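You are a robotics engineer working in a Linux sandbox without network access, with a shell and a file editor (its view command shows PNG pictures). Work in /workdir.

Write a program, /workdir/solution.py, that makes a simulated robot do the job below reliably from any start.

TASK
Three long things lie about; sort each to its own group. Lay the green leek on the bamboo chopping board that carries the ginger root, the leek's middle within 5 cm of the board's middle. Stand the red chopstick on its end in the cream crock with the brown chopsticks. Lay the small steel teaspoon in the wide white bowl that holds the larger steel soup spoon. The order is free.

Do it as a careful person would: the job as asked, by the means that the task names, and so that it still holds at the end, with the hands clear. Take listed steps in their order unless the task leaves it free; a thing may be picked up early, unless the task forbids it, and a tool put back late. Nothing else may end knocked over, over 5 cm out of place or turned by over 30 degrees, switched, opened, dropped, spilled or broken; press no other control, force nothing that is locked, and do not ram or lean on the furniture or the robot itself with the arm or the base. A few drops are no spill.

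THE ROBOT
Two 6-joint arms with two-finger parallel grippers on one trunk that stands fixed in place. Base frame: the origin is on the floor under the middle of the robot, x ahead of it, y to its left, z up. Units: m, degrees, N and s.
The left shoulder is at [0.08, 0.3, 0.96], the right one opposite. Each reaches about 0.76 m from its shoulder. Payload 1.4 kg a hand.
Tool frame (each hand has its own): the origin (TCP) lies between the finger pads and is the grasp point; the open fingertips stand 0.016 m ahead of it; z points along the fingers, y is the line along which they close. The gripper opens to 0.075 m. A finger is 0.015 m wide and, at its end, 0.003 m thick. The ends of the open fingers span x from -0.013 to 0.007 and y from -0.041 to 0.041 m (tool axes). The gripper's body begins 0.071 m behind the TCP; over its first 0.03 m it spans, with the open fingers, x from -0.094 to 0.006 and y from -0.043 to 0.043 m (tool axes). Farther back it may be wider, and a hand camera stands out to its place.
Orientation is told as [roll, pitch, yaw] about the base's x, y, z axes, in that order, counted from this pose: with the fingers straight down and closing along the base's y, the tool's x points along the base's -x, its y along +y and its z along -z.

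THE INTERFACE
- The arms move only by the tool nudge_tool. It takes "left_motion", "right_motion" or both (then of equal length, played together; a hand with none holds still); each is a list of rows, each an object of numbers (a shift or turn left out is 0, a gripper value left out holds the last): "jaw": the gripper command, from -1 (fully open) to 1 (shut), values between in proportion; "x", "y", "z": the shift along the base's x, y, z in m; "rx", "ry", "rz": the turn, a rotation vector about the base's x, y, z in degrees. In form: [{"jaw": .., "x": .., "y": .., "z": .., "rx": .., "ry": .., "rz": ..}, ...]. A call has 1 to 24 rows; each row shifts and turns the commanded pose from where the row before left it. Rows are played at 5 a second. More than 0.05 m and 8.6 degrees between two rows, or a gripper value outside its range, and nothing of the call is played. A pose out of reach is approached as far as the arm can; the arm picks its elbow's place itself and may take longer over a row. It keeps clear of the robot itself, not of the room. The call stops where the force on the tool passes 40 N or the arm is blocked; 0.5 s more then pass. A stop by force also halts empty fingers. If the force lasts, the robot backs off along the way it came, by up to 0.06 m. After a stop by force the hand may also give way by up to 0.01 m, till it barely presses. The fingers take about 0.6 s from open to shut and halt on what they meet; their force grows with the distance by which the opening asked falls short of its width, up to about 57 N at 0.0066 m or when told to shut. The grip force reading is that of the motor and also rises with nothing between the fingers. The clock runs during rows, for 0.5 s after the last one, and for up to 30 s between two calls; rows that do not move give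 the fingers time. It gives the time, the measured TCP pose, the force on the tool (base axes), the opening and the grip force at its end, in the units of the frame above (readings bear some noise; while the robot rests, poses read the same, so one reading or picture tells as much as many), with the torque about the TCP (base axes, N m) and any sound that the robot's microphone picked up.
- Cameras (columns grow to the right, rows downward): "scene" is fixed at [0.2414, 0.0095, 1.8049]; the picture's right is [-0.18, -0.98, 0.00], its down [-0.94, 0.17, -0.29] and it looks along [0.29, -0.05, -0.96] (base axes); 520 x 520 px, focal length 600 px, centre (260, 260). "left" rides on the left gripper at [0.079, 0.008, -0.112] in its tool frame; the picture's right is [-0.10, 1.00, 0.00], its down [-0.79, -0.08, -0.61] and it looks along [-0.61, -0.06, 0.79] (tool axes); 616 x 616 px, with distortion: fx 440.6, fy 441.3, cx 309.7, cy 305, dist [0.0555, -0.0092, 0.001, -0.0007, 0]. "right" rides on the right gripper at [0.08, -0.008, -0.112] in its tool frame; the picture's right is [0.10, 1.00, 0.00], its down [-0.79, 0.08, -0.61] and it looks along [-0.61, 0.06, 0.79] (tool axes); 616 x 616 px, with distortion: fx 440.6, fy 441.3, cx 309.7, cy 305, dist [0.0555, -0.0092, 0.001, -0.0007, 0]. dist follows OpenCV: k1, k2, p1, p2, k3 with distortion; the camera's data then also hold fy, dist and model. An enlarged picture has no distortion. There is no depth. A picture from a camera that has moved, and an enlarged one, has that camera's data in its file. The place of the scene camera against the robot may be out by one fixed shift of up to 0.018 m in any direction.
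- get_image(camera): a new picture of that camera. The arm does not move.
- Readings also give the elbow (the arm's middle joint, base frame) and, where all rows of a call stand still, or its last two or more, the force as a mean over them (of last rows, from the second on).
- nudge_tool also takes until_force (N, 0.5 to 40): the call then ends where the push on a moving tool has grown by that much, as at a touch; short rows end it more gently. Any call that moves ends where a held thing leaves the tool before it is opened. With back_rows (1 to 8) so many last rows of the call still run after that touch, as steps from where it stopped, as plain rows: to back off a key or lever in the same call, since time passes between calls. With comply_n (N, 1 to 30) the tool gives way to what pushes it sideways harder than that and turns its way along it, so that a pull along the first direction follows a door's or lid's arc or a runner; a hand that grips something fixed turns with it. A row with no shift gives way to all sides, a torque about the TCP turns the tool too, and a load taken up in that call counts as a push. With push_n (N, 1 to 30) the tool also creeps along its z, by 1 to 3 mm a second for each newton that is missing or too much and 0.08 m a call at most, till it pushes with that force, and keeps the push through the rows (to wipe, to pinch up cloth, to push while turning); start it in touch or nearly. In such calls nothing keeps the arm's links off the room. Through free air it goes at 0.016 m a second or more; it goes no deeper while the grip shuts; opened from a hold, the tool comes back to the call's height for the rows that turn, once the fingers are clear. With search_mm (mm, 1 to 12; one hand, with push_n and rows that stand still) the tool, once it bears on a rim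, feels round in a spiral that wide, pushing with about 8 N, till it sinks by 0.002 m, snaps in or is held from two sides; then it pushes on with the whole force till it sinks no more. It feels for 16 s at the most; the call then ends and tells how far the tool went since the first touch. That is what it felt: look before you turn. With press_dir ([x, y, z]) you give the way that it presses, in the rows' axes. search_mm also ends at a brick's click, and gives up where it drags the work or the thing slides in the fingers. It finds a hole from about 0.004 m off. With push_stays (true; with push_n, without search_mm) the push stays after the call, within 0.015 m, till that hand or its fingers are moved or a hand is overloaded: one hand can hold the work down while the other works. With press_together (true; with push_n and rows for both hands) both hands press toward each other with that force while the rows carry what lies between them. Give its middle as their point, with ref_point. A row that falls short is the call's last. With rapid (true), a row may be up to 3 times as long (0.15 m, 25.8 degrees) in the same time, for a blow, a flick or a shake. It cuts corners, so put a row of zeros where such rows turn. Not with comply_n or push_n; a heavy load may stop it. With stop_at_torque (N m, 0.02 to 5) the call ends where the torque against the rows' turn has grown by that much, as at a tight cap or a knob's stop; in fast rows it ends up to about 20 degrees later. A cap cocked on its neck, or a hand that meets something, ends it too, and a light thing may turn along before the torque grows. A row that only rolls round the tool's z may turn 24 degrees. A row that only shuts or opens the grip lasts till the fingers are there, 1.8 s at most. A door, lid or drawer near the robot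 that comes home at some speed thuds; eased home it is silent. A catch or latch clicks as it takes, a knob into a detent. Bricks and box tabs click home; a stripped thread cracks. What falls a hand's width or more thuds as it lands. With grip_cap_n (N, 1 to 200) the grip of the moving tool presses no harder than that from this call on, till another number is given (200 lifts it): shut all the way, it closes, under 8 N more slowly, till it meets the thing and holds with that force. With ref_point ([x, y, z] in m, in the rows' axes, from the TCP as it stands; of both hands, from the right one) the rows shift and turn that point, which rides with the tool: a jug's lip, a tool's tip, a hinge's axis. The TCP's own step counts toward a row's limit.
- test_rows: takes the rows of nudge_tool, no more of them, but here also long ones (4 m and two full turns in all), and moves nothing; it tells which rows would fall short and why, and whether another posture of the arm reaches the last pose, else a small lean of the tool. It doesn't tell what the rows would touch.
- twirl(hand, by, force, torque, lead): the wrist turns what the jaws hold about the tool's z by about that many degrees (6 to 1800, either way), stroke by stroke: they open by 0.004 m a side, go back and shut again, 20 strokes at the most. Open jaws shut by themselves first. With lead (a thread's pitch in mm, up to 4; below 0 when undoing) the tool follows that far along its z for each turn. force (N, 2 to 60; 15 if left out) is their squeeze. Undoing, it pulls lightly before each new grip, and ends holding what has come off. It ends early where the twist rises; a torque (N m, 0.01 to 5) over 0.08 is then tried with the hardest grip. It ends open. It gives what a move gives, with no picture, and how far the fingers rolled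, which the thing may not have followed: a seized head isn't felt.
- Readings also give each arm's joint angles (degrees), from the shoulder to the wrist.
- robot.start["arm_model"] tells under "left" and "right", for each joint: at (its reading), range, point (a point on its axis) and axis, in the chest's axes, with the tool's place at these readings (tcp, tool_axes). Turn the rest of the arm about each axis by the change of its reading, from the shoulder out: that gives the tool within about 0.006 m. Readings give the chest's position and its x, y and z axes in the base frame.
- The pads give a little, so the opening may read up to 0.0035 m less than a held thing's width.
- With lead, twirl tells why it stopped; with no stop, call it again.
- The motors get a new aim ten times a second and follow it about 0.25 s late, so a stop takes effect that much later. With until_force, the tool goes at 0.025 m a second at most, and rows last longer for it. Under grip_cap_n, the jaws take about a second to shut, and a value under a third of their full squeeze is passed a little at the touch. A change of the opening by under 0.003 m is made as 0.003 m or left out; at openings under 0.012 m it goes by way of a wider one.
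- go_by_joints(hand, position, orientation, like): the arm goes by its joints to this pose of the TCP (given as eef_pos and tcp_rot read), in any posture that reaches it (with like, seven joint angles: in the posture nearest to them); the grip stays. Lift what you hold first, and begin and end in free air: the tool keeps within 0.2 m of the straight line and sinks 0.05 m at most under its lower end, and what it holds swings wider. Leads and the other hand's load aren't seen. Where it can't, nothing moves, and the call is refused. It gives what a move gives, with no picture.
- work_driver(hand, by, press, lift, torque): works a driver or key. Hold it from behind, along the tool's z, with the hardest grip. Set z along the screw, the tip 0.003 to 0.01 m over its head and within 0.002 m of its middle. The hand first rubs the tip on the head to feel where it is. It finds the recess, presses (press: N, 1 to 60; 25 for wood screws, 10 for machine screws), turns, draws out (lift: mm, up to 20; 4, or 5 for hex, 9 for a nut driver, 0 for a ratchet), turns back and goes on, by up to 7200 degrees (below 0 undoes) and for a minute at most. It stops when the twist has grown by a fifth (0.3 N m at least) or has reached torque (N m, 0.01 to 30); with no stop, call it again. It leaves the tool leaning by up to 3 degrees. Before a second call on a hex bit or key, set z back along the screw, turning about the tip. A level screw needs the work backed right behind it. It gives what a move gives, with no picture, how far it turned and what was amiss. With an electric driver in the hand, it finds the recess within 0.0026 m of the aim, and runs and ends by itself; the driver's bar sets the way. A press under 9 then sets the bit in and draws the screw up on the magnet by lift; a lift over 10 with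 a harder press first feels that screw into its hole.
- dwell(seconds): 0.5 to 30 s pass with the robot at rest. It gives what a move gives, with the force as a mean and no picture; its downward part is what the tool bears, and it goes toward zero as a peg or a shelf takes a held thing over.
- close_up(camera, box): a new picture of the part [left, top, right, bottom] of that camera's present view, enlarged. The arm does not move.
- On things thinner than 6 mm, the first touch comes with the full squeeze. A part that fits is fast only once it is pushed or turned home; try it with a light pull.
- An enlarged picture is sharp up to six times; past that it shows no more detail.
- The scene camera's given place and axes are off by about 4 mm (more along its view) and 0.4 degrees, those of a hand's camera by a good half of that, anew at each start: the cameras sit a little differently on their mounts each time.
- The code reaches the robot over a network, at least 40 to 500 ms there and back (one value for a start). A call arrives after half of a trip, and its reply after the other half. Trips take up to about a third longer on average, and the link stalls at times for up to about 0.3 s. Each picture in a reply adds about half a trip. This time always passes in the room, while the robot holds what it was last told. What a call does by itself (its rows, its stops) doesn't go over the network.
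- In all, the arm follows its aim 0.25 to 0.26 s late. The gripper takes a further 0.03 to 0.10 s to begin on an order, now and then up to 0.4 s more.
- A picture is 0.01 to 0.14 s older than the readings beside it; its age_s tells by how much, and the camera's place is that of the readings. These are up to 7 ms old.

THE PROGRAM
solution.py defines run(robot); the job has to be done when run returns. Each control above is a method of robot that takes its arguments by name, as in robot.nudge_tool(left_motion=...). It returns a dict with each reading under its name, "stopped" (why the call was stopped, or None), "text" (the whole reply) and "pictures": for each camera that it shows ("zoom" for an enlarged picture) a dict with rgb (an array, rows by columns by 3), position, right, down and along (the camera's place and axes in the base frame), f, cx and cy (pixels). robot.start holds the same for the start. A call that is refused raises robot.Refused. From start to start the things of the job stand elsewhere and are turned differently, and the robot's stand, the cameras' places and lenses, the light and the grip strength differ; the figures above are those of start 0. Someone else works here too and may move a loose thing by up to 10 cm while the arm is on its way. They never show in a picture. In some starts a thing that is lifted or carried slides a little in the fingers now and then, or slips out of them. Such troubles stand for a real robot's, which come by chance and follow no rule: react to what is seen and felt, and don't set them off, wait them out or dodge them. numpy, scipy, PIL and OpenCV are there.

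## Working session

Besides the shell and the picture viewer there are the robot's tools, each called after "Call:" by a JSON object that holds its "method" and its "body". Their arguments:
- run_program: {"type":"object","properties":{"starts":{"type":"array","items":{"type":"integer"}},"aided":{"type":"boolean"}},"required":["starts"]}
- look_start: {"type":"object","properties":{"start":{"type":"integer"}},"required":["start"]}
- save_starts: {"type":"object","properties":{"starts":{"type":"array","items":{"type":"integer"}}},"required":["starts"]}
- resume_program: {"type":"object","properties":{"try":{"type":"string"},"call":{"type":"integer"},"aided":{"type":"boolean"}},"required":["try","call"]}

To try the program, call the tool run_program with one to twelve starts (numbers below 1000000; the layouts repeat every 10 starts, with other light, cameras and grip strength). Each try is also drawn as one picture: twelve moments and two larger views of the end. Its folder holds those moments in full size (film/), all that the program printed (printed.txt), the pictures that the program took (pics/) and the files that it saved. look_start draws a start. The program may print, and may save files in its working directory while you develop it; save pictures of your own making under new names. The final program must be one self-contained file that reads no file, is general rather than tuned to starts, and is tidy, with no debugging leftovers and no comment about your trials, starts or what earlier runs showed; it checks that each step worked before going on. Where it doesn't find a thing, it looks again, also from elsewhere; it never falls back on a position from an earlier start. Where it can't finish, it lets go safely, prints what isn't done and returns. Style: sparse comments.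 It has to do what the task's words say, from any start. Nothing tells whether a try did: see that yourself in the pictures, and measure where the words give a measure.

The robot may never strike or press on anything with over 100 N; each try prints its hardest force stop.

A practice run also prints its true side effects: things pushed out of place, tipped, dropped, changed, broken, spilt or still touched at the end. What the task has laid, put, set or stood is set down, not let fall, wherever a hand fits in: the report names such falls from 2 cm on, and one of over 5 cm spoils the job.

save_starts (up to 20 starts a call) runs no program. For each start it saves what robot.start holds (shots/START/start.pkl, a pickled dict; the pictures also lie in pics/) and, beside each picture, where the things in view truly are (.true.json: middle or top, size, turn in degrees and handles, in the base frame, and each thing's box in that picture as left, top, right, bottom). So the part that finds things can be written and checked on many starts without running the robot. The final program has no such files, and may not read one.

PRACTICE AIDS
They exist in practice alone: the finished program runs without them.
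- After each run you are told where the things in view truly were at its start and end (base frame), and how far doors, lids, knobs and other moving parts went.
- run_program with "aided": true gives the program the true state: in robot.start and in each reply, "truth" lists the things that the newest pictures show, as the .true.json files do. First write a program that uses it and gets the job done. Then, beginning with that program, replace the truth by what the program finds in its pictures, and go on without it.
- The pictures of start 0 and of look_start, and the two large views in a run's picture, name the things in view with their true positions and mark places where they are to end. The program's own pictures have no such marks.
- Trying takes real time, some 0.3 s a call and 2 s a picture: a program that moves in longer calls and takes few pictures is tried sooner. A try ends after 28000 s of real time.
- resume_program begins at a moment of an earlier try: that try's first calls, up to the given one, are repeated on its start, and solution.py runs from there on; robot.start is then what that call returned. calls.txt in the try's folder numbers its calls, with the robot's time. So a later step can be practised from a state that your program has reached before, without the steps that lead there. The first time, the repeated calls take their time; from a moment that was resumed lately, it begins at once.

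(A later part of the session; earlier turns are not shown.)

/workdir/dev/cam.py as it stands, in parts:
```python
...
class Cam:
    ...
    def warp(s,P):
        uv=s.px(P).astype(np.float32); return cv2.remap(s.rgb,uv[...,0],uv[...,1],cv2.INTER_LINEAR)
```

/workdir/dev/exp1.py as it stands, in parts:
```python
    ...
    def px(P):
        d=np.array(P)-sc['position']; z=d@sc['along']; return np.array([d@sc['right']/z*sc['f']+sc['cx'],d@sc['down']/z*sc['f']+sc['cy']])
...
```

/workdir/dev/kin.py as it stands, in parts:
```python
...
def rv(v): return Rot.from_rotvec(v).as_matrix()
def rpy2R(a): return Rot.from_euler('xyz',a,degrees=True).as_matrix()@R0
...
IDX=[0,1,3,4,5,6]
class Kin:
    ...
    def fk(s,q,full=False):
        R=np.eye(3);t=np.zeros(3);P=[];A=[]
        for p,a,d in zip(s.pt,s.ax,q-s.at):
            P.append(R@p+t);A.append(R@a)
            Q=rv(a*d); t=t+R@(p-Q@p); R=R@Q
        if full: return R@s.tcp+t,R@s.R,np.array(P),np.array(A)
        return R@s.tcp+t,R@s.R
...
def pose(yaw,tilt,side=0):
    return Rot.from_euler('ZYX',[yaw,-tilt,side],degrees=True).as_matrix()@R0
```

View /workdir/v/z.png

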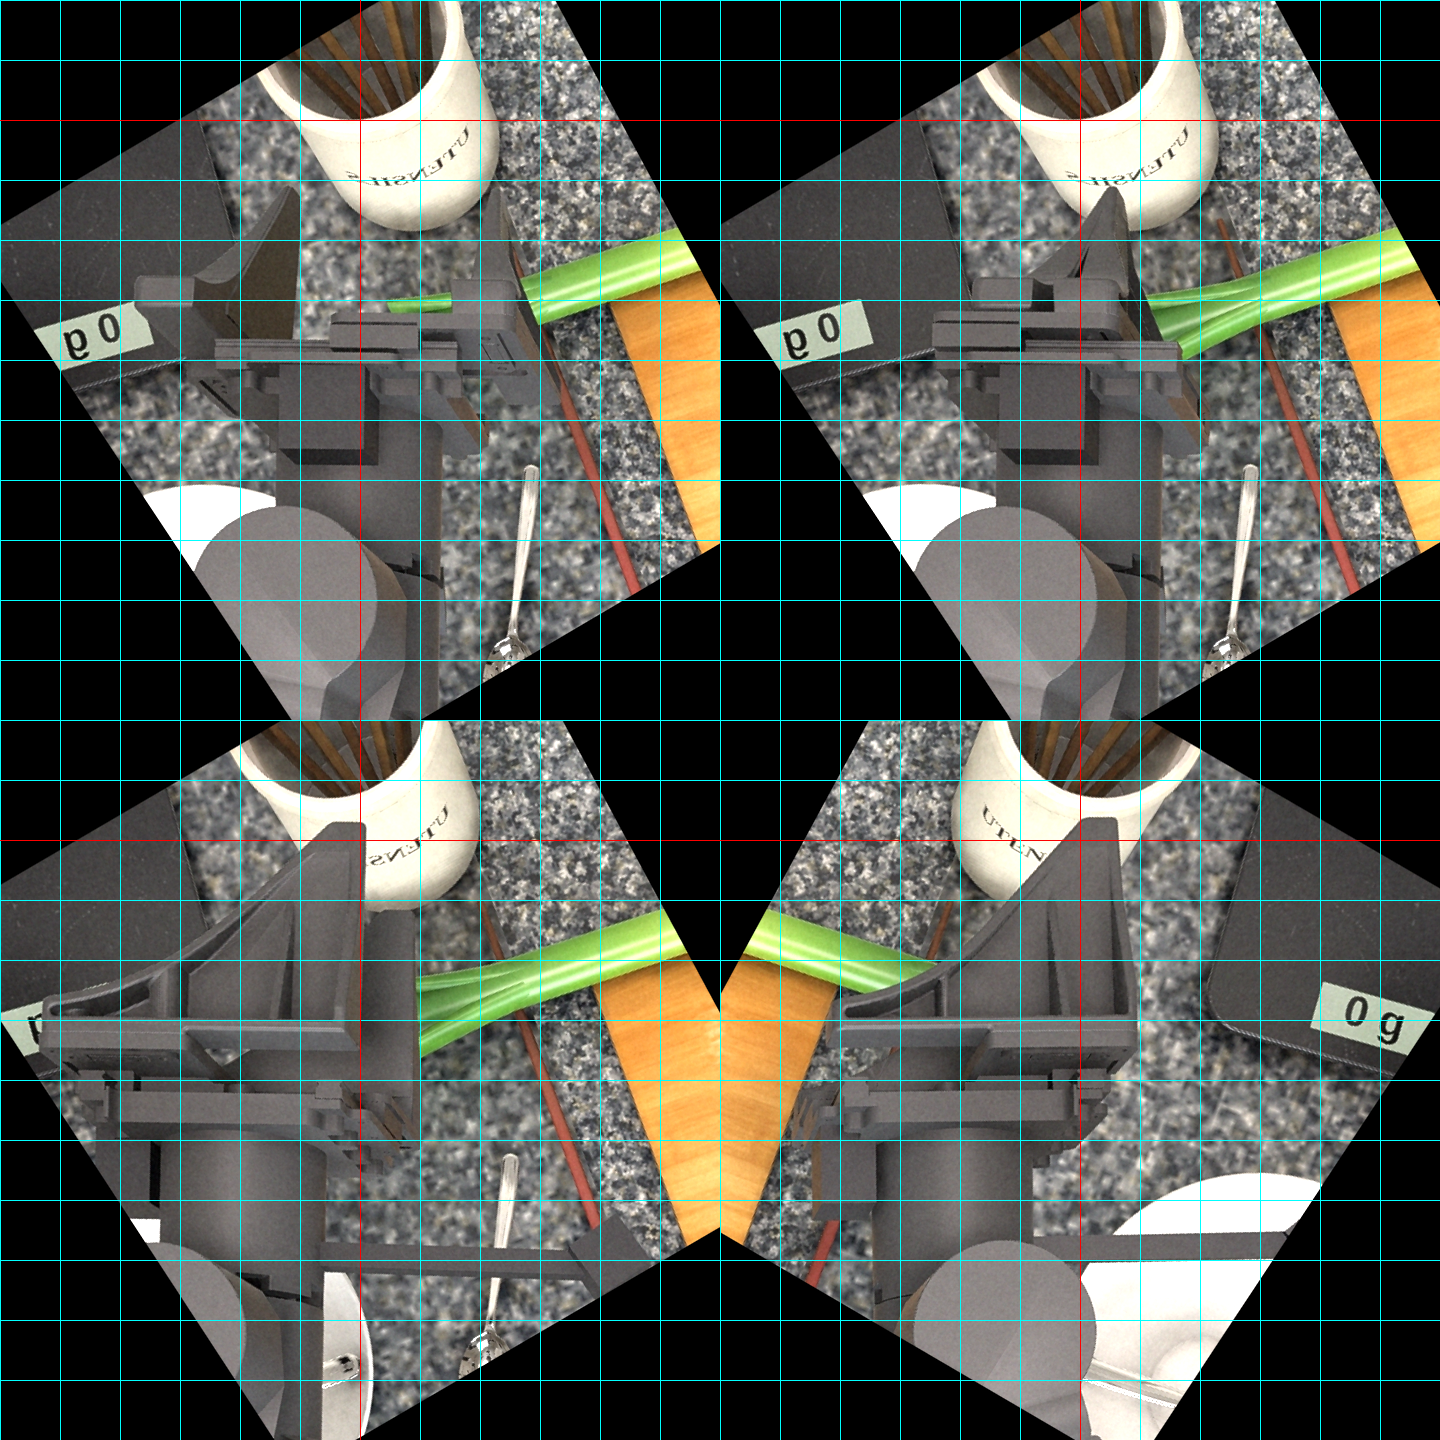

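```bash
cd /workdir/dev; cat > loc0.py <<'E'
import pickle,numpy as np,cv2,sys,time
from kin import *; from cam import *
np.set_printoptions(precision=4,suppress=True,linewidth=200)
X0,Y0,NX,NY=0.2,-0.6,800,1200
gx,gy=np.meshgrid(X0+np.arange(NX)*1e-3,Y0+np.arange(NY)*1e-3,indexing='ij')
G=np.stack([gx,gy,gx*0+0.8],-1)
def grain(rgb,valid):
    g=np.log(cv2.cvtColor(rgb,cv2.COLOR_RGB2GRAY).astype(np.float32)+20); w=valid.astype(np.float32)
    bl=lambda a,s: cv2.GaussianBlur(a*w,(0,0),s)/(cv2.GaussianBlur(w,(0,0),s)+1e-3)
    d=bl(g,1.0)-bl(g,4.0)
    return d/np.sqrt(bl(d*d,8)+0.02**2)*w
def ortho(c):
    uv=c.px(G); h,w=c.rgb.shape[:2]
    ok=(uv[...,0]>2)&(uv[...,0]<w-3)&(uv[...,1]>2)&(uv[...,1]<h-3)&((G-c.pos)@c.A[2]>0.02)
    return c.warp(G),ok,uv
def build(log):
    M=None
    for t,r in log:
        if t=='scene': M,ok,_=ortho(Cam(r['pictures']['scene']))
        if t=='map':
            im,o,_=ortho(Cam(r['pictures']['zoom'])); M[o]=im[o]
    return M,grain(M,ok)
def localise(c,F,width):
    for S,half in ((45,20),(6,14),(3,12)):
        im,ok,uv=ortho(c); ok&=(np.linalg.norm(G-c.pos,axis=-1)<0.6)&(uv[...,1]<450)
        f=grain(im,ok); full=cv2.erode(ok.astype(np.uint8),np.ones((2*half+1,)*2,np.uint8))
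        ii,jj=np.nonzero(full); 
        if len(ii)<100: return None
        step=max(8,int(np.sqrt(len(ii)/400))); s=(ii%step==0)&(jj%step==0); W=[];U=[];D=[]
        for i,j in zip(ii[s],jj[s]):
            m=half+S
            if i<m or j<m or i+m>=NX or j+m>=NY: continue
            r=cv2.matchTemplate(F[i-m:i+m+1,j-m:j+m+1],f[i-half:i+half+1,j-half:j+half+1],cv2.TM_CCOEFF_NORMED)
            _,v,_,(b,a)=cv2.minMaxLoc(r)
            if v<(0.4 if S>10 else 0.6) or min(a,b)==0 or max(a,b)==2*S: continue
            da=(r[a-1,b]-r[a+1,b])/(2*(r[a-1,b]+r[a+1,b]-2*v)); db=(r[a,b-1]-r[a,b+1])/(2*(r[a,b-1]+r[a,b+1]-2*v))
            W.append(G[i,j]+np.array([a+da-S,b+db-S,0])*1e-3); U.append(uv[i,j]); D.append(G[i,j,:2])
        if len(W)<10: return None
        W=np.array(W);U=np.array(U)
        H,inl=cv2.findHomography(np.array(D)*1e3,W[:,:2]*1e3,cv2.RANSAC,2.5 if S>10 else 0.8)
        inl=inl[:,0]>0
        if inl.sum()<10: return None
        rvec=cv2.Rodrigues(c.A)[0]; t=(-c.A@c.pos)[:,None]
        rvec,t=cv2.solvePnPRefineLM(W[inl],U[inl],c.K,c.dist,rvec,t)
        c.A=cv2.Rodrigues(rvec)[0]; c.pos=-c.A.T@t[:,0]
        res=np.linalg.norm(c.px(W[inl])-U[inl],axis=1)
    return inl.sum(),len(W),res.mean()
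if __name__=='__main__':
  for run in sys.argv[1:]:
    log=pickle.load(open(f'../runs/{run}/log.pkl','rb'))
    M,F=build(log); cv2.imwrite('../v/map.png',M[::-1,::-1,::-1]); out=[]
    for t,r in log:
        if t not in('left','right'): continue
        c=Cam(r['pictures'][t]); p=np.array(r[t+'_eef_pos']); R=rpy2R(r[t+'_tcp_rot']); A0,p0=c.A.copy(),c.pos.copy()
        t0=time.time(); q=localise(c,F,0)
        if q is None: print(t,p,None); continue
        Q=c.A.T@A0; pt=c.pos+Q@(p-p0); w=Rot.from_matrix(Q).as_rotvec(degrees=True)
        print(t[0],p,np.array(r[t+'_joint angles'])[IDX].round(0),'dp',((pt-p)*1e3).round(1),'w',w.round(2),'wt',(R.T@w).round(2),q[:2],round(q[2],2),round(time.time()-t0,1))
        out.append((t,np.array(r[t+'_joint angles'])[IDX],p,R,pt,Q@R,q))
    pickle.dump((log[0][1],out),open(f'loc_{run}.pkl','wb'))
E
python3 loc0.py 004_start0 004_start3
```

```text
l [0.361  0.3206 0.9951] [-4.  8. 92. 71. 90. -3.] dp [-2.9  0.  -9.9] w [ 1.48 -1.21  1.58] wt [-1.71 -1.22 -1.32] (np.int64(78), 91) 0.23 0.8
l [0.2994 0.5001 0.9996] [-39.   9.  89.  72.  89.  -9.] dp [-7.6 -6.2  0.8] w [ 1.8  -1.24  1.88] wt [-1.25 -1.97 -1.69] (np.int64(17), 22) 0.2 0.8
r [ 0.2995 -0.2999  0.9941] [  0.  -6. 106.  70.  90.  -0.] dp [-5.7 -9.   4.6] w [ 1.57 -0.01 -1.56] wt [-1.3  -0.02  1.79] (np.int64(109), 114) 0.18 0.8
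r [ 0.2594 -0.5012  0.9992] [-44.   3.  96.  71.  88. -14.] dp [-3.2 -9.3  3.8] w [ 1.69 -1.28 -1.62] wt [-1.79 -0.25  1.95] (np.int64(157), 159) 0.1 0.8
r [ 0.2979 -0.2989  0.9996] [  0.  -7. 106.  71.  90.  -0.] dp [-6.  -9.8  4.6] w [ 1.57 -0.02 -1.67] wt [-1.27 -0.03  1.91] (np.int64(111), 118) 0.17 0.8
r [ 0.3988 -0.0985  1.0013] [ 32.  20.  76.  67. 100.  30.] dp [ -5.5 -10.1   2.5] w [ 1.09  0.65 -1.44] wt [-0.54  0.64  1.73] (np.int64(109), 125) 0.19 0.8
r [ 0.4198 -0.052   0.9526] [35. 34. 65. 68. 99. 34.] dp [ -4.3 -10.6   1.3] w [ 0.82  0.57 -1.63] wt [-0.36  0.58  1.78] (np.int64(117), 128) 0.27 0.8
r [ 0.4204 -0.0498  0.9029] [34. 39. 69. 64. 96. 33.] dp [-4.8 -9.1  1.4] w [ 0.66  0.58 -1.53] wt [-0.37  0.59  1.62] (np.int64(123), 133) 0.31 0.8
r [ 0.4191 -0.0499  0.8632] [33. 45. 68. 63. 93. 33.] dp [-4.1 -9.7  1.5] w [ 0.48  0.57 -1.7 ] wt [-0.31  0.59  1.73] (np.int64(184), 195) 0.4 0.8
r [ 0.4188 -0.0509  0.8471] [32. 50. 63. 67. 90. 32.] dp [-3.2 -9.7  2. ] w [ 0.45  0.51 -1.72] wt [-0.44  0.51  1.72] (np.int64(166), 177) 0.33 0.9
r [ 0.4216 -0.0528  0.8635] [33. 52. 57. 71. 90. 14.] dp [ -2.1 -12.6   1.8] w [ 0.37  0.51 -2.07] wt [-0.49  0.37  2.07] (np.int64(192), 199) 0.3 0.9
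r [ 0.4191 -0.0497  0.8547] [30. 49. 63. 69. 90. 50.] dp [-2.5 -8.   1.7] w [ 0.45  0.44 -1.71] wt [-0.29  0.59  1.69] (np.int64(196), 199) 0.28 0.9
r [ 0.4199 -0.0496  0.8654] [ 36.  34.  86.  44. 102.  35.] dp [ -4.4 -11.4  -0.5] w [ 0.92  0.8  -1.52] wt [-0.37  0.81  1.74] (np.int64(92), 104) 0.2 0.9
r [ 0.4994 -0.0386  0.883 ] [ 32.  45.  65.  49. 103.  30.] dp [-4.5 -9.4 -1.5] w [ 1.12  0.74 -0.98] wt [-0.6   0.73  1.37] (np.int64(88), 98) 0.36 0.9
r [ 0.5009 -0.0417  0.9417] [ 33.  41.  60.  55. 106.  30.] dp [ -3.6 -11.1  -1.6] w [ 1.18  0.77 -1.11] wt [-0.49  0.78  1.54] (np.int64(109), 116) 0.24 1.0
r [ 0.5499 -0.0394  0.9919] [30. 34. 66. 36. 97.  7.] dp [ -5.  -10.   -2.6] w [ 1.09  1.12 -0.34] wt [-0.77  0.69  1.22] (np.int64(93), 106) 0.23 0.9
right [ 0.5516 -0.041   1.0445] None
right [ 0.5533 -0.0405  1.0951] None
right [ 0.5531 -0.0403  1.0956] None
right [ 0.5498 -0.0394  1.1064] None
right [ 0.5501 -0.0415  1.1072] None
r [ 0.4495 -0.1014  1.0022] [28. 18. 81. 51. 94.  6.] dp [ -6.4 -11.    1.1] w [ 1.13  0.85 -0.77] wt [-0.77  0.41  1.35] (np.int64(104), 119) 0.21 1.0
r [ 0.4508 -0.1967  1.0035] [ 22.  22.  75.  68.  96. -48.] dp [ -3.8 -13.6   3.7] w [ 1.24  0.69 -1.29] wt [-0.93 -0.53  1.59] (np.int64(81), 90) 0.23 1.0
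r [ 0.4513 -0.1993  0.997 ] [ 8. 16. 84. 66. 90. 88.] dp [-0.5 -6.5  5.3] w [ 1.26  0.1  -1.29] wt [-0.12  0.9   1.56] (np.int64(116), 126) 0.18 1.0
r [ 0.3027 -0.2986  1.0004] [  0.  -6. 105.  71.  90.   0.] dp [-5.7 -8.9  4.7] w [ 1.54  0.02 -1.52] wt [-1.25  0.02  1.76] (np.int64(134), 140) 0.2 1.0
l [0.3594 0.3215 1.0012] [-4.  6. 92. 71. 89. -4.] dp [ -3.4   0.3 -10. ] w [ 1.44 -1.35  1.74] wt [-1.73 -1.35 -1.45] (np.int64(93), 100) 0.24 1.0
l [0.4178 0.1032 0.9797] [30. 23. 77. 63. 99. 28.] dp [-1.8 -8.4  3.4] w [ 0.61 -1.86  1.81] wt [-1.19 -1.87 -1.48] (np.int64(97), 103) 0.19 0.9
l [ 0.42   -0.0006  0.9223] [40. 43. 58. 67. 99. 39.] dp [ -1.  -10.7   1.5] w [ 0.65 -2.11  1.74] wt [-1.09 -2.12 -1.49] (np.int64(114), 128) 0.2 1.0
l [ 0.4214 -0.0198  0.872 ] [40. 53. 52. 68. 97. 40.] dp [  0.4 -10.3   0.3] w [ 0.89 -2.25  1.68] wt [-1.19 -2.25 -1.49] (np.int64(103), 108) 0.28 1.0
l [ 0.4213 -0.0192  0.8723] [41. 53. 52. 66. 92. 11.] dp [-0.7 -9.2  0.9] w [ 0.97 -2.08  1.84] wt [-2.17 -1.32 -1.48] (np.int64(162), 168) 0.18 1.0
l [0.5482 0.0983 0.953 ] [ 26.  51.  39.  66.  98. -18.] dp [-2.1 -9.9  4.3] w [ 0.57 -1.67  1.83] wt [-2.12 -0.45 -1.33] (np.int64(105), 111) 0.16 1.0
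l [0.5987 0.1336 0.9171] [ 24.  54.  44.  59. 100. -68.] dp [-0.7 -8.   5.1] w [ 0.51 -1.68  1.82] wt [-1.68  1.22 -1.44] (np.int64(145), 156) 0.26 1.0
l [0.5999 0.1342 0.884 ] [ 24.  60.  39.  62.  98. -68.] dp [-0.2 -8.4  4.8] w [ 0.73 -1.79  1.73] wt [-1.79  1.29 -1.37] (np.int64(112), 119) 0.26 1.0
l [0.5509 0.1002 0.943 ] [ 24.  45.  52.  56. 101.  21.] dp [-0.4 -9.2  3. ] w [ 0.55 -1.57  2.02] wt [-1.47 -1.56 -1.5 ] (np.int64(79), 93) 0.17 1.0
l [0.5988 0.1342 0.9206] [ 14.  50.  51.  60.  95. 103.] dp [ 2.7 -9.6  4.2] w [ 0.63 -1.49  1.43] wt [ 1.48 -1.11 -1.13] (np.int64(40), 44) 0.39 1.0
l [0.5991 0.1339 0.8859] [ 14.  54.  50.  60.  94. 103.] dp [  3.  -10.8   4.2] w [ 0.9  -1.46  1.49] wt [ 1.45 -1.31 -1.16] (np.int64(61), 65) 0.1 1.0
l [0.3587 0.3208 0.9952] [-4.  8. 92. 72. 90. -4.] dp [-8.5  3.7  0.2] w [-0.05 -0.07  0.23] wt [ 0.01 -0.07 -0.23] (np.int64(28), 30) 2.49 1.2
l [0.2983 0.498  0.999 ] [-39.   8.  90.  71.  88.  -9.] dp [ -9.7 -14.1   7. ] w [ 0.31 -0.46 -0.38] wt [ 0.03 -0.55  0.38] (np.int64(12), 17) 2.27 1.0
r [ 0.2982 -0.2999  0.9963] [  0.  -6. 106.  71.  90.  -0.] dp [  3.9 -13.9   3. ] w [-0.38 -1.82  0.65] wt [ 0.28 -1.82 -0.7 ] (np.int64(169), 170) 0.25 0.9
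r [ 0.2572 -0.4971  0.9988] [-44.   2.  97.  71.  88. -14.] dp [  0.9 -20.4   1.9] w [-1.07 -1.21  0.57] wt [ 0.22 -1.58 -0.61] (np.int64(222), 223) 0.12 0.9
r [ 0.2988 -0.2971  0.9999] [  0.  -7. 106.  71.  90.   0.] dp [  4.  -14.4   3.4] w [-0.3  -1.85  0.47] wt [ 0.22 -1.85 -0.53] (np.int64(172), 173) 0.25 1.1
r [ 0.399  -0.1014  1.0004] [ 31.  19.  77.  67. 100.  30.] dp [ 4.5 -7.9  3.6] w [ 0.28 -1.67  0.47] wt [-0.43 -1.67 -0.35] (np.int64(81), 88) 0.19 1.0
r [ 0.4211 -0.0542  0.9538] [34. 34. 66. 68. 99. 33.] dp [ 5.8 -6.9  1.9] w [ 0.28 -1.68  0.45] wt [-0.39 -1.69 -0.36] (np.int64(86), 90) 0.23 1.0
r [ 0.4223 -0.0482  0.9054] [34. 39. 68. 64. 96. 33.] dp [ 4.8 -5.1  0.5] w [ 0.26 -1.73  0.69] wt [-0.39 -1.73 -0.64] (np.int64(85), 88) 0.18 1.0
r [ 0.42   -0.0394  0.8719] [33. 44. 67. 62. 92. 33.] dp [ 4.6 -4.1 -0.3] w [ 0.37 -1.7   0.72] wt [-0.45 -1.67 -0.73] (np.int64(139), 140) 0.24 1.0
r [ 0.4188 -0.0455  0.8505] [32. 50. 62. 67. 90. 32.] dp [ 4.9 -5.1 -1.3] w [ 0.35 -1.82  0.78] wt [-0.37 -1.81 -0.79] (np.int64(178), 187) 0.32 1.0
r [ 0.4213 -0.0508  0.8609] [33. 52. 56. 72. 90. 14.] dp [ 7.2 -8.2 -1.7] w [ 0.37 -1.67  0.49] wt [ 0.2 -1.7 -0.5] (np.int64(136), 148) 0.4 1.2
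r [ 0.4184 -0.0499  0.8541] [30. 48. 65. 68. 90. 50.] dp [ 4.9 -4.9 -1.8] w [ 0.35 -1.83  0.85] wt [-0.93 -1.61 -0.85] (np.int64(183), 190) 0.39 1.1
r [ 0.4194 -0.0491  0.8653] [ 36.  33.  87.  44. 101.  35.] dp [ 5.7 -6.3 -0.3] w [ 0.34 -1.52  0.43] wt [-0.48 -1.51 -0.3 ] (np.int64(87), 91) 0.22 0.9
r [ 0.4978 -0.037   0.88  ] [ 33.  45.  65.  48. 103.  30.] dp [ 5.6 -4.8  0.4] w [ 0.26 -1.51  0.72] wt [-0.54 -1.51 -0.55] (np.int64(67), 73) 0.17 1.0
r [ 0.4985 -0.0404  0.9401] [ 33.  41.  60.  55. 106.  30.] dp [ 6.6 -7.1  1.4] w [ 0.17 -1.48  0.44] wt [-0.37 -1.48 -0.29] (np.int64(95), 100) 0.18 0.9
r [ 0.549  -0.04    0.9912] [30. 34. 65. 37. 97.  7.] dp [ 6.4 -7.6  4.8] w [-0.09 -1.45  0.59] wt [ 0.   -1.34 -0.81] (np.int64(88), 93) 0.2 0.9
right [ 0.5519 -0.0403  1.0434] None
right [ 0.5532 -0.0396  1.0942] None
right [ 0.5532 -0.0396  1.0945] None
right [ 0.5489 -0.0397  1.1045] None
right [ 0.5506 -0.0415  1.1063] None
r [ 0.449  -0.0995  1.0009] [28. 18. 81. 51. 94.  7.] dp [ 5.4 -8.3  4.9] w [ 0.01 -1.68  0.66] wt [ 0.16 -1.58 -0.85] (np.int64(84), 87) 0.16 1.3
r [ 0.4509 -0.1972  1.0013] [ 22.  22.  75.  68.  96. -48.] dp [  8.9 -11.1   6. ] w [-0.05 -1.64  0.59] wt [ 1.5  -0.68 -0.58] (np.int64(64), 69) 0.23 1.2
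r [ 0.4515 -0.1998  0.9965] [ 8. 16. 85. 65. 90. 88.] dp [ 7.2 -6.8  4. ] w [-0.41 -2.14  0.71] wt [-2.04 -0.59 -0.86] (np.int64(154), 161) 0.17 1.0
r [ 0.3034 -0.2989  0.9998] [  0.  -6. 105.  71.  90.   0.] dp [  4.1 -13.8   3.4] w [-0.31 -1.84  0.68] wt [ 0.18 -1.84 -0.73] (np.int64(172), 173) 0.27 1.0
l [0.3577 0.319  1.001 ] [-4.  6. 92. 71. 89. -4.] dp [ 2.5  3.6 -9.4] w [0.55 4.49 1.62] wt [-0.83  4.49 -1.52] (np.int64(75), 78) 0.26 0.9
l [0.4195 0.1008 0.984 ] [ 30.  23.  76.  64. 100.  28.] dp [12.4  8.4  0.3] w [2.51 3.51 1.57] wt [-2.89  3.51 -0.62] (np.int64(119), 124) 0.13 1.0
l [ 0.4209 -0.001   0.9247] [ 40.  43.  57.  68. 100.  39.] dp [14.8  9.3 -0.7] w [3.2  2.85 1.47] wt [-3.47  2.85 -0.56] (np.int64(106), 111) 0.23 0.9
l [ 0.4209 -0.0205  0.8762] [41. 52. 51. 68. 97. 40.] dp [15.5  9.8 -0.7] w [3.37 2.78 1.48] wt [-3.59  2.77 -0.83] (np.int64(123), 128) 0.22 0.9
l [ 0.4209 -0.0191  0.8727] [41. 53. 52. 66. 92. 12.] dp [16.9 10.4 -0.9] w [3.71 2.81 1.61] wt [-2.11  4.28 -1.22] (np.int64(189), 194) 0.24 0.9
l [0.5497 0.098  0.9543] [ 26.  51.  38.  66.  98. -18.] dp [12.7  7.2 -3.4] w [2.48 3.81 1.7 ] wt [ 0.27  4.8  -0.7 ] (np.int64(89), 101) 0.16 0.9
l [0.5965 0.1327 0.913 ] [ 24.  54.  45.  58. 100. -68.] dp [15.2  3.5 -4.3] w [2.59 3.65 1.64] wt [ 3.64  3.04 -0.44] (np.int64(133), 158) 0.18 0.9
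l [0.6001 0.1341 0.8832] [ 24.  60.  40.  61.  98. -68.] dp [13.7  4.2 -3.5] w [2.68 3.62 1.63] wt [ 3.61  3.1  -0.58] (np.int64(155), 176) 0.2 1.2
l [0.5507 0.0996 0.9433] [ 24.  45.  51.  56. 101.  21.] dp [12.6  7.7 -5.7] w [2.   3.99 1.62] wt [-2.51  4.01 -0.45] (np.int64(87), 93) 0.17 1.1
l [0.5992 0.1354 0.9206] [ 14.  50.  50.  61.  95. 103.] dp [  5.6  -6.4 -17.2] w [3.59 0.23 2.82] wt [-0.27 -4.33 -1.43] (np.int64(44), 70) 2.08 0.9
l [0.6006 0.1336 0.8847] [ 14.  55.  49.  61.  94. 103.] dp [ 9.9 -0.4 -6.6] w [1.42 3.85 1.28] wt [-3.86 -1.71 -0.82] (np.int64(69), 76) 0.1 0.9
```

View /workdir/v/map.png

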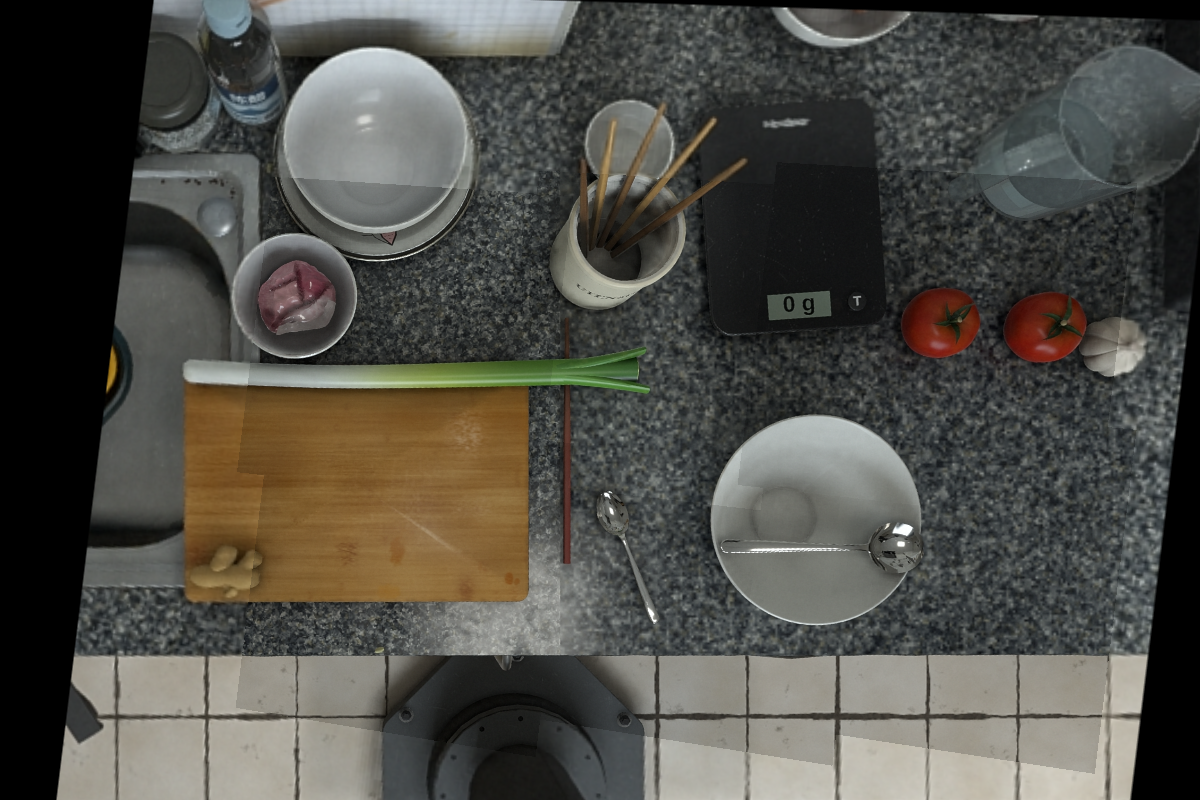

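```bash
cd /workdir/dev; cat > fit0.py <<'E'
import pickle,numpy as np,sys
from kin import *
from scipy.optimize import least_squares
np.set_printoptions(precision=2,suppress=True,linewidth=200)
for run in sys.argv[1:]:
    st,out=pickle.load(open(f'loc_{run}.pkl','rb'))
    out=[o for o in out if o[6][2]<0.6 and o[6][0]>60]
    K={h:Kin(st,h) for h in('left','right')}
    cp=st['pictures']['scene']['position']
    def model(x,o,mode):
        h,q=o[0],np.radians(o[1]); a=x[7:25] if h=='left' else x[25:43]
        p,R,P,A=K[h].fk(q,True)
        com=[(P[1]+P[2])/2,(P[2]+P[3])/2,P[4],p-0.1*R[:,2]-0.044*R[:,0]]; m=[1.4,1.0,0.8,0.7]; first=[1,2,4,5]
        tau=np.array([sum(mm*np.cross(c-P[j],[0,0,-9.8])@A[j] for c,mm,f in zip(com,m,first) if f>=j) for j in range(6)])
        dq=np.radians(a[:6])+np.radians(a[6:12])*tau*np.array([0,.1,.1,.5,.5,0])
        p2,R2=K[h].fk(q+dq); p2=p2+o[2]-p; R2=R2@R.T@o[3]
        p2=p2+R2@a[12:15]*1e-3; R2=R2@rv(np.radians(a[15:18]))
        Q=rv(np.radians([0,0,x[5]])); c=np.array([0.5,0,0.8])
        cam=p2+R2@np.array([0.079,0,-0.112])
        cam2=c+Q@(cam-c)*(1+x[6]/100)+x[:3]*1e-3*np.array([1,1,0])
        return cam2+p2-cam,Q@R2
    for name,w in (('joints',[1]*6+[0]*12),('joints+grav',[1]*12+[0]*6),('joints+tool',[1]*6+[0]*6+[1]*6),('tool',[0]*12+[1]*6),('all',[1]*18)):
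        sig=np.r_[15,15,15,.4,.4,.4,1.5,np.tile(np.array([3]*6+[2]*6+[5]*3+[3]*3)*np.array(w)+1e-3,2)]
        def res(x):
            r=[]
            for o in out:
                p,R=model(x,o,0); r+=list((p-o[4])*1e3)+list(Rot.from_matrix(R@o[5].T).as_rotvec(degrees=True)/0.2)
            return np.r_[r,x/sig]
        s=least_squares(res,np.zeros(43),x_scale=sig); r=s.fun[:-43].reshape(-1,6)
        print(run,name,'rms',r[:,:3].std(0),r[:,3:].std(0)*.2,'scene',s.x[:7]); print('   L',s.x[7:25]); print('   R',s.x[25:43])
E
python3 fit0.py 004_start0 004_start3
```

```text
004_start0 joints rms [1.24 1.81 2.21] [0.27 0.22 0.16] scene [  0.84 -11.6   -0.     0.    -0.    -0.36   1.21]
   L [ 0.51 -2.05  4.06 -3.09  2.23  2.1  -0.   -0.    0.    0.    0.    0.   -0.   -0.    0.   -0.    0.    0.  ]
   R [-0.12 -0.04  0.25  0.09 -1.03  1.23 -0.    0.    0.    0.   -0.   -0.    0.   -0.   -0.   -0.   -0.    0.  ]
004_start0 joints+grav rms [0.91 1.57 1.77] [0.29 0.21 0.16] scene [ 2.56 -9.19 -0.    0.   -0.   -0.06  1.48]
   L [ 0.8  -1.26  4.86 -3.98  2.22  2.08  0.   -0.64 -1.42  2.33  0.28  0.   -0.    0.    0.   -0.    0.   -0.  ]
   R [-0.16 -1.52 -0.26 -0.46 -1.    1.5   0.    0.95  2.6   0.62 -2.79 -0.    0.   -0.   -0.   -0.   -0.    0.  ]
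004_start0 joints+tool rms [1.06 1.6  1.73] [0.26 0.21 0.15] scene [ 2.7  -7.5  -0.   -0.   -0.   -0.06  1.31]
   L [ 0.99 -2.34  4.07 -2.84  2.21  1.24  0.   -0.    0.    0.    0.   -0.   -0.96 -0.98  2.55 -0.09  0.09 -1.01]
   R [-0.51  0.29  0.82 -0.46 -1.05  0.57 -0.    0.    0.    0.   -0.    0.    2.4   0.09 -5.32 -0.15 -0.46  0.61]
004_start0 tool rms [1.32 2.28 3.5 ] [0.63 0.66 0.28] scene [ 0.   -9.19  0.    0.    0.    0.23  0.69]
   L [-0.   -0.   -0.   -0.    0.    0.    0.   -0.   -0.   -0.   -0.   -0.    0.02  1.31  0.99 -1.29 -1.01 -1.2 ]
   R [-0.    0.    0.    0.   -0.    0.    0.    0.    0.    0.   -0.    0.    3.75  1.1  -1.35 -0.64  0.41  1.89]
004_start0 all rms [0.81 1.44 1.57] [0.27 0.17 0.15] scene [ 3.42 -5.82  0.   -0.    0.    0.19  1.5 ]
   L [ 1.21 -1.67  4.31 -3.53  2.14  1.24  0.   -0.49 -1.16  2.87 -0.02  0.   -1.07 -0.37  4.04 -0.17  0.03 -1.01]
   R [-0.48 -0.94  1.33 -0.69 -0.89  0.75  0.    0.74  0.    0.77 -2.02  0.    1.87  0.28 -3.71 -0.27 -0.37  0.71]
004_start3 joints rms [1.76 1.77 1.95] [0.19 0.19 0.14] scene [ 14.99 -30.72  -0.    -0.     0.    -2.49   1.54]
   L [-2.78 -0.65  2.16  2.88  1.01  1.05  0.   -0.   -0.    0.    0.   -0.   -0.    0.    0.    0.    0.   -0.  ]
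   R [ 2.41 -0.06  0.61 -2.19  0.38 -0.84 -0.    0.    0.    0.   -0.    0.    0.   -0.    0.   -0.   -0.    0.  ]
004_start3 joints+grav rms [1.71 1.71 1.73] [0.21 0.17 0.14] scene [ 15.87 -28.69  -0.     0.    -0.    -2.25   1.7 ]
   L [-2.57  0.57  2.57  2.39  1.04  1.03 -0.   -0.87 -1.24  1.56  1.48  0.   -0.    0.    0.    0.    0.   -0.  ]
   R [ 2.33 -1.    1.35 -2.55  0.39 -0.68 -0.    0.61 -0.29  0.5  -1.96 -0.    0.   -0.    0.   -0.   -0.    0.  ]
004_start3 joints+tool rms [1.05 1.4  1.6 ] [0.13 0.17 0.13] scene [ 15.48 -26.79   0.     0.    -0.    -2.35   1.47]
   L [-2.25 -1.21  2.07  3.36  1.22  0.8  -0.   -0.    0.    0.    0.   -0.   -2.23 -0.74  5.04  0.12  0.42 -0.6 ]
   R [ 2.41  0.21 -0.22 -1.49  0.5  -0.81 -0.    0.    0.    0.   -0.   -0.    2.34 -3.74  1.2  -0.15 -0.14  0.14]
004_start3 tool rms [2.71 3.04 2.48] [1.15 1.46 0.36] scene [ 8.82  0.13 -0.    0.   -0.    0.77  2.18]
   L [-0.    0.    0.    0.    0.    0.   -0.    0.    0.    0.   -0.    0.   -2.76  6.86  9.59 -1.04  3.05 -0.04]
   R [-0.   -0.   -0.   -0.    0.    0.   -0.   -0.   -0.   -0.   -0.    0.    1.68 -3.02  2.52 -0.01 -1.54  0.12]
004_start3 all rms [0.97 1.29 1.48] [0.14 0.11 0.13] scene [ 16.2  -25.49  -0.     0.    -0.    -2.16   1.62]
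   L [-2.06 -0.75  1.97  2.99  1.21  0.76 -0.   -0.36 -0.55  2.03  1.42  0.   -2.36 -0.32  6.84  0.06  0.39 -0.67]
   R [ 2.46 -0.74  0.87 -1.74  0.62 -0.71 -0.    0.55 -1.48  1.28 -1.8  -0.    2.07 -3.64  3.04 -0.24 -0.09  0.27]
```

```bash
cd /workdir/dev; cat > exp2.py <<'E'
import pickle
def run(robot):
    log={'start':robot.start,'tiles':[],'hand':[]}
    K={h:Kin(robot.start,h) for h in('left','right')}
    cmd={h:(np.array(robot.start[h+'_eef_pos']),rpy2R(robot.start[h+'_tcp_rot'])) for h in K}
    def rows(h,p,R,n):
        p=np.array(p,float); p0,Ra=cmd[h]; cmd[h]=(p,R)
        w=Rot.from_matrix(R@Ra.T).as_rotvec(degrees=True); d=p-p0
        return [dict(zip(['x','y','z','rx','ry','rz'],[float(v) for v in np.r_[d,w]/n]))]*n
    def pic(h,r,tag):
        r=dict(r); r['pictures']=robot.get_image(camera=h)['pictures']; log['hand'].append((h,tag,r))
    def go(h,p,R,tag=None):
        r=robot.nudge_tool(**{h+'_motion':rows(h,p,R,12)+[{}]})
        if tag: pic(h,r,tag)
    m={}
    for h,s in (('left',1),('right',-1)):
        m[h+'_motion']=rows(h,cmd[h][0]+[-0.02,0,0.09],cmd[h][1],5)+rows(h,[0.22,s*0.55,1.0],pose(s*45,10),12)+[{}]
    r=robot.nudge_tool(**m); print(r['text'])
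    log['full']=robot.get_image(camera='scene')
    for i in range(3):
        for j in range(3):
            log['tiles'].append(robot.close_up(camera='scene',box=[173*j,173*i,173*j+174,173*i+174])['pictures']['zoom'])
    T={t['name']:t for t in log['full']['truth']+robot.start['truth']}
    b=np.array(T['noodle bowl']['centre']); c=b+[0.25,0.18,0]
    go('right',[0.3,-0.35,1.0],pose(0,10),'near')
    go('right',[0.47,c[1]-0.22,1.05],pose(50,32),'observe')
    go('right',[0.36,-0.1,1.02],pose(10,15),'over')
    go('right',[0.3,-0.35,1.0],pose(0,10))
    go('left',[0.3,0.35,1.0],pose(0,10))
    go('left',[0.47,c[1]+0.22,1.05],pose(-50,32),'observe')
    pickle.dump(log,open('log.pkl','wb'))
E
cat kin.py exp2.py > ../solution.py
```

```text
(no output)
```

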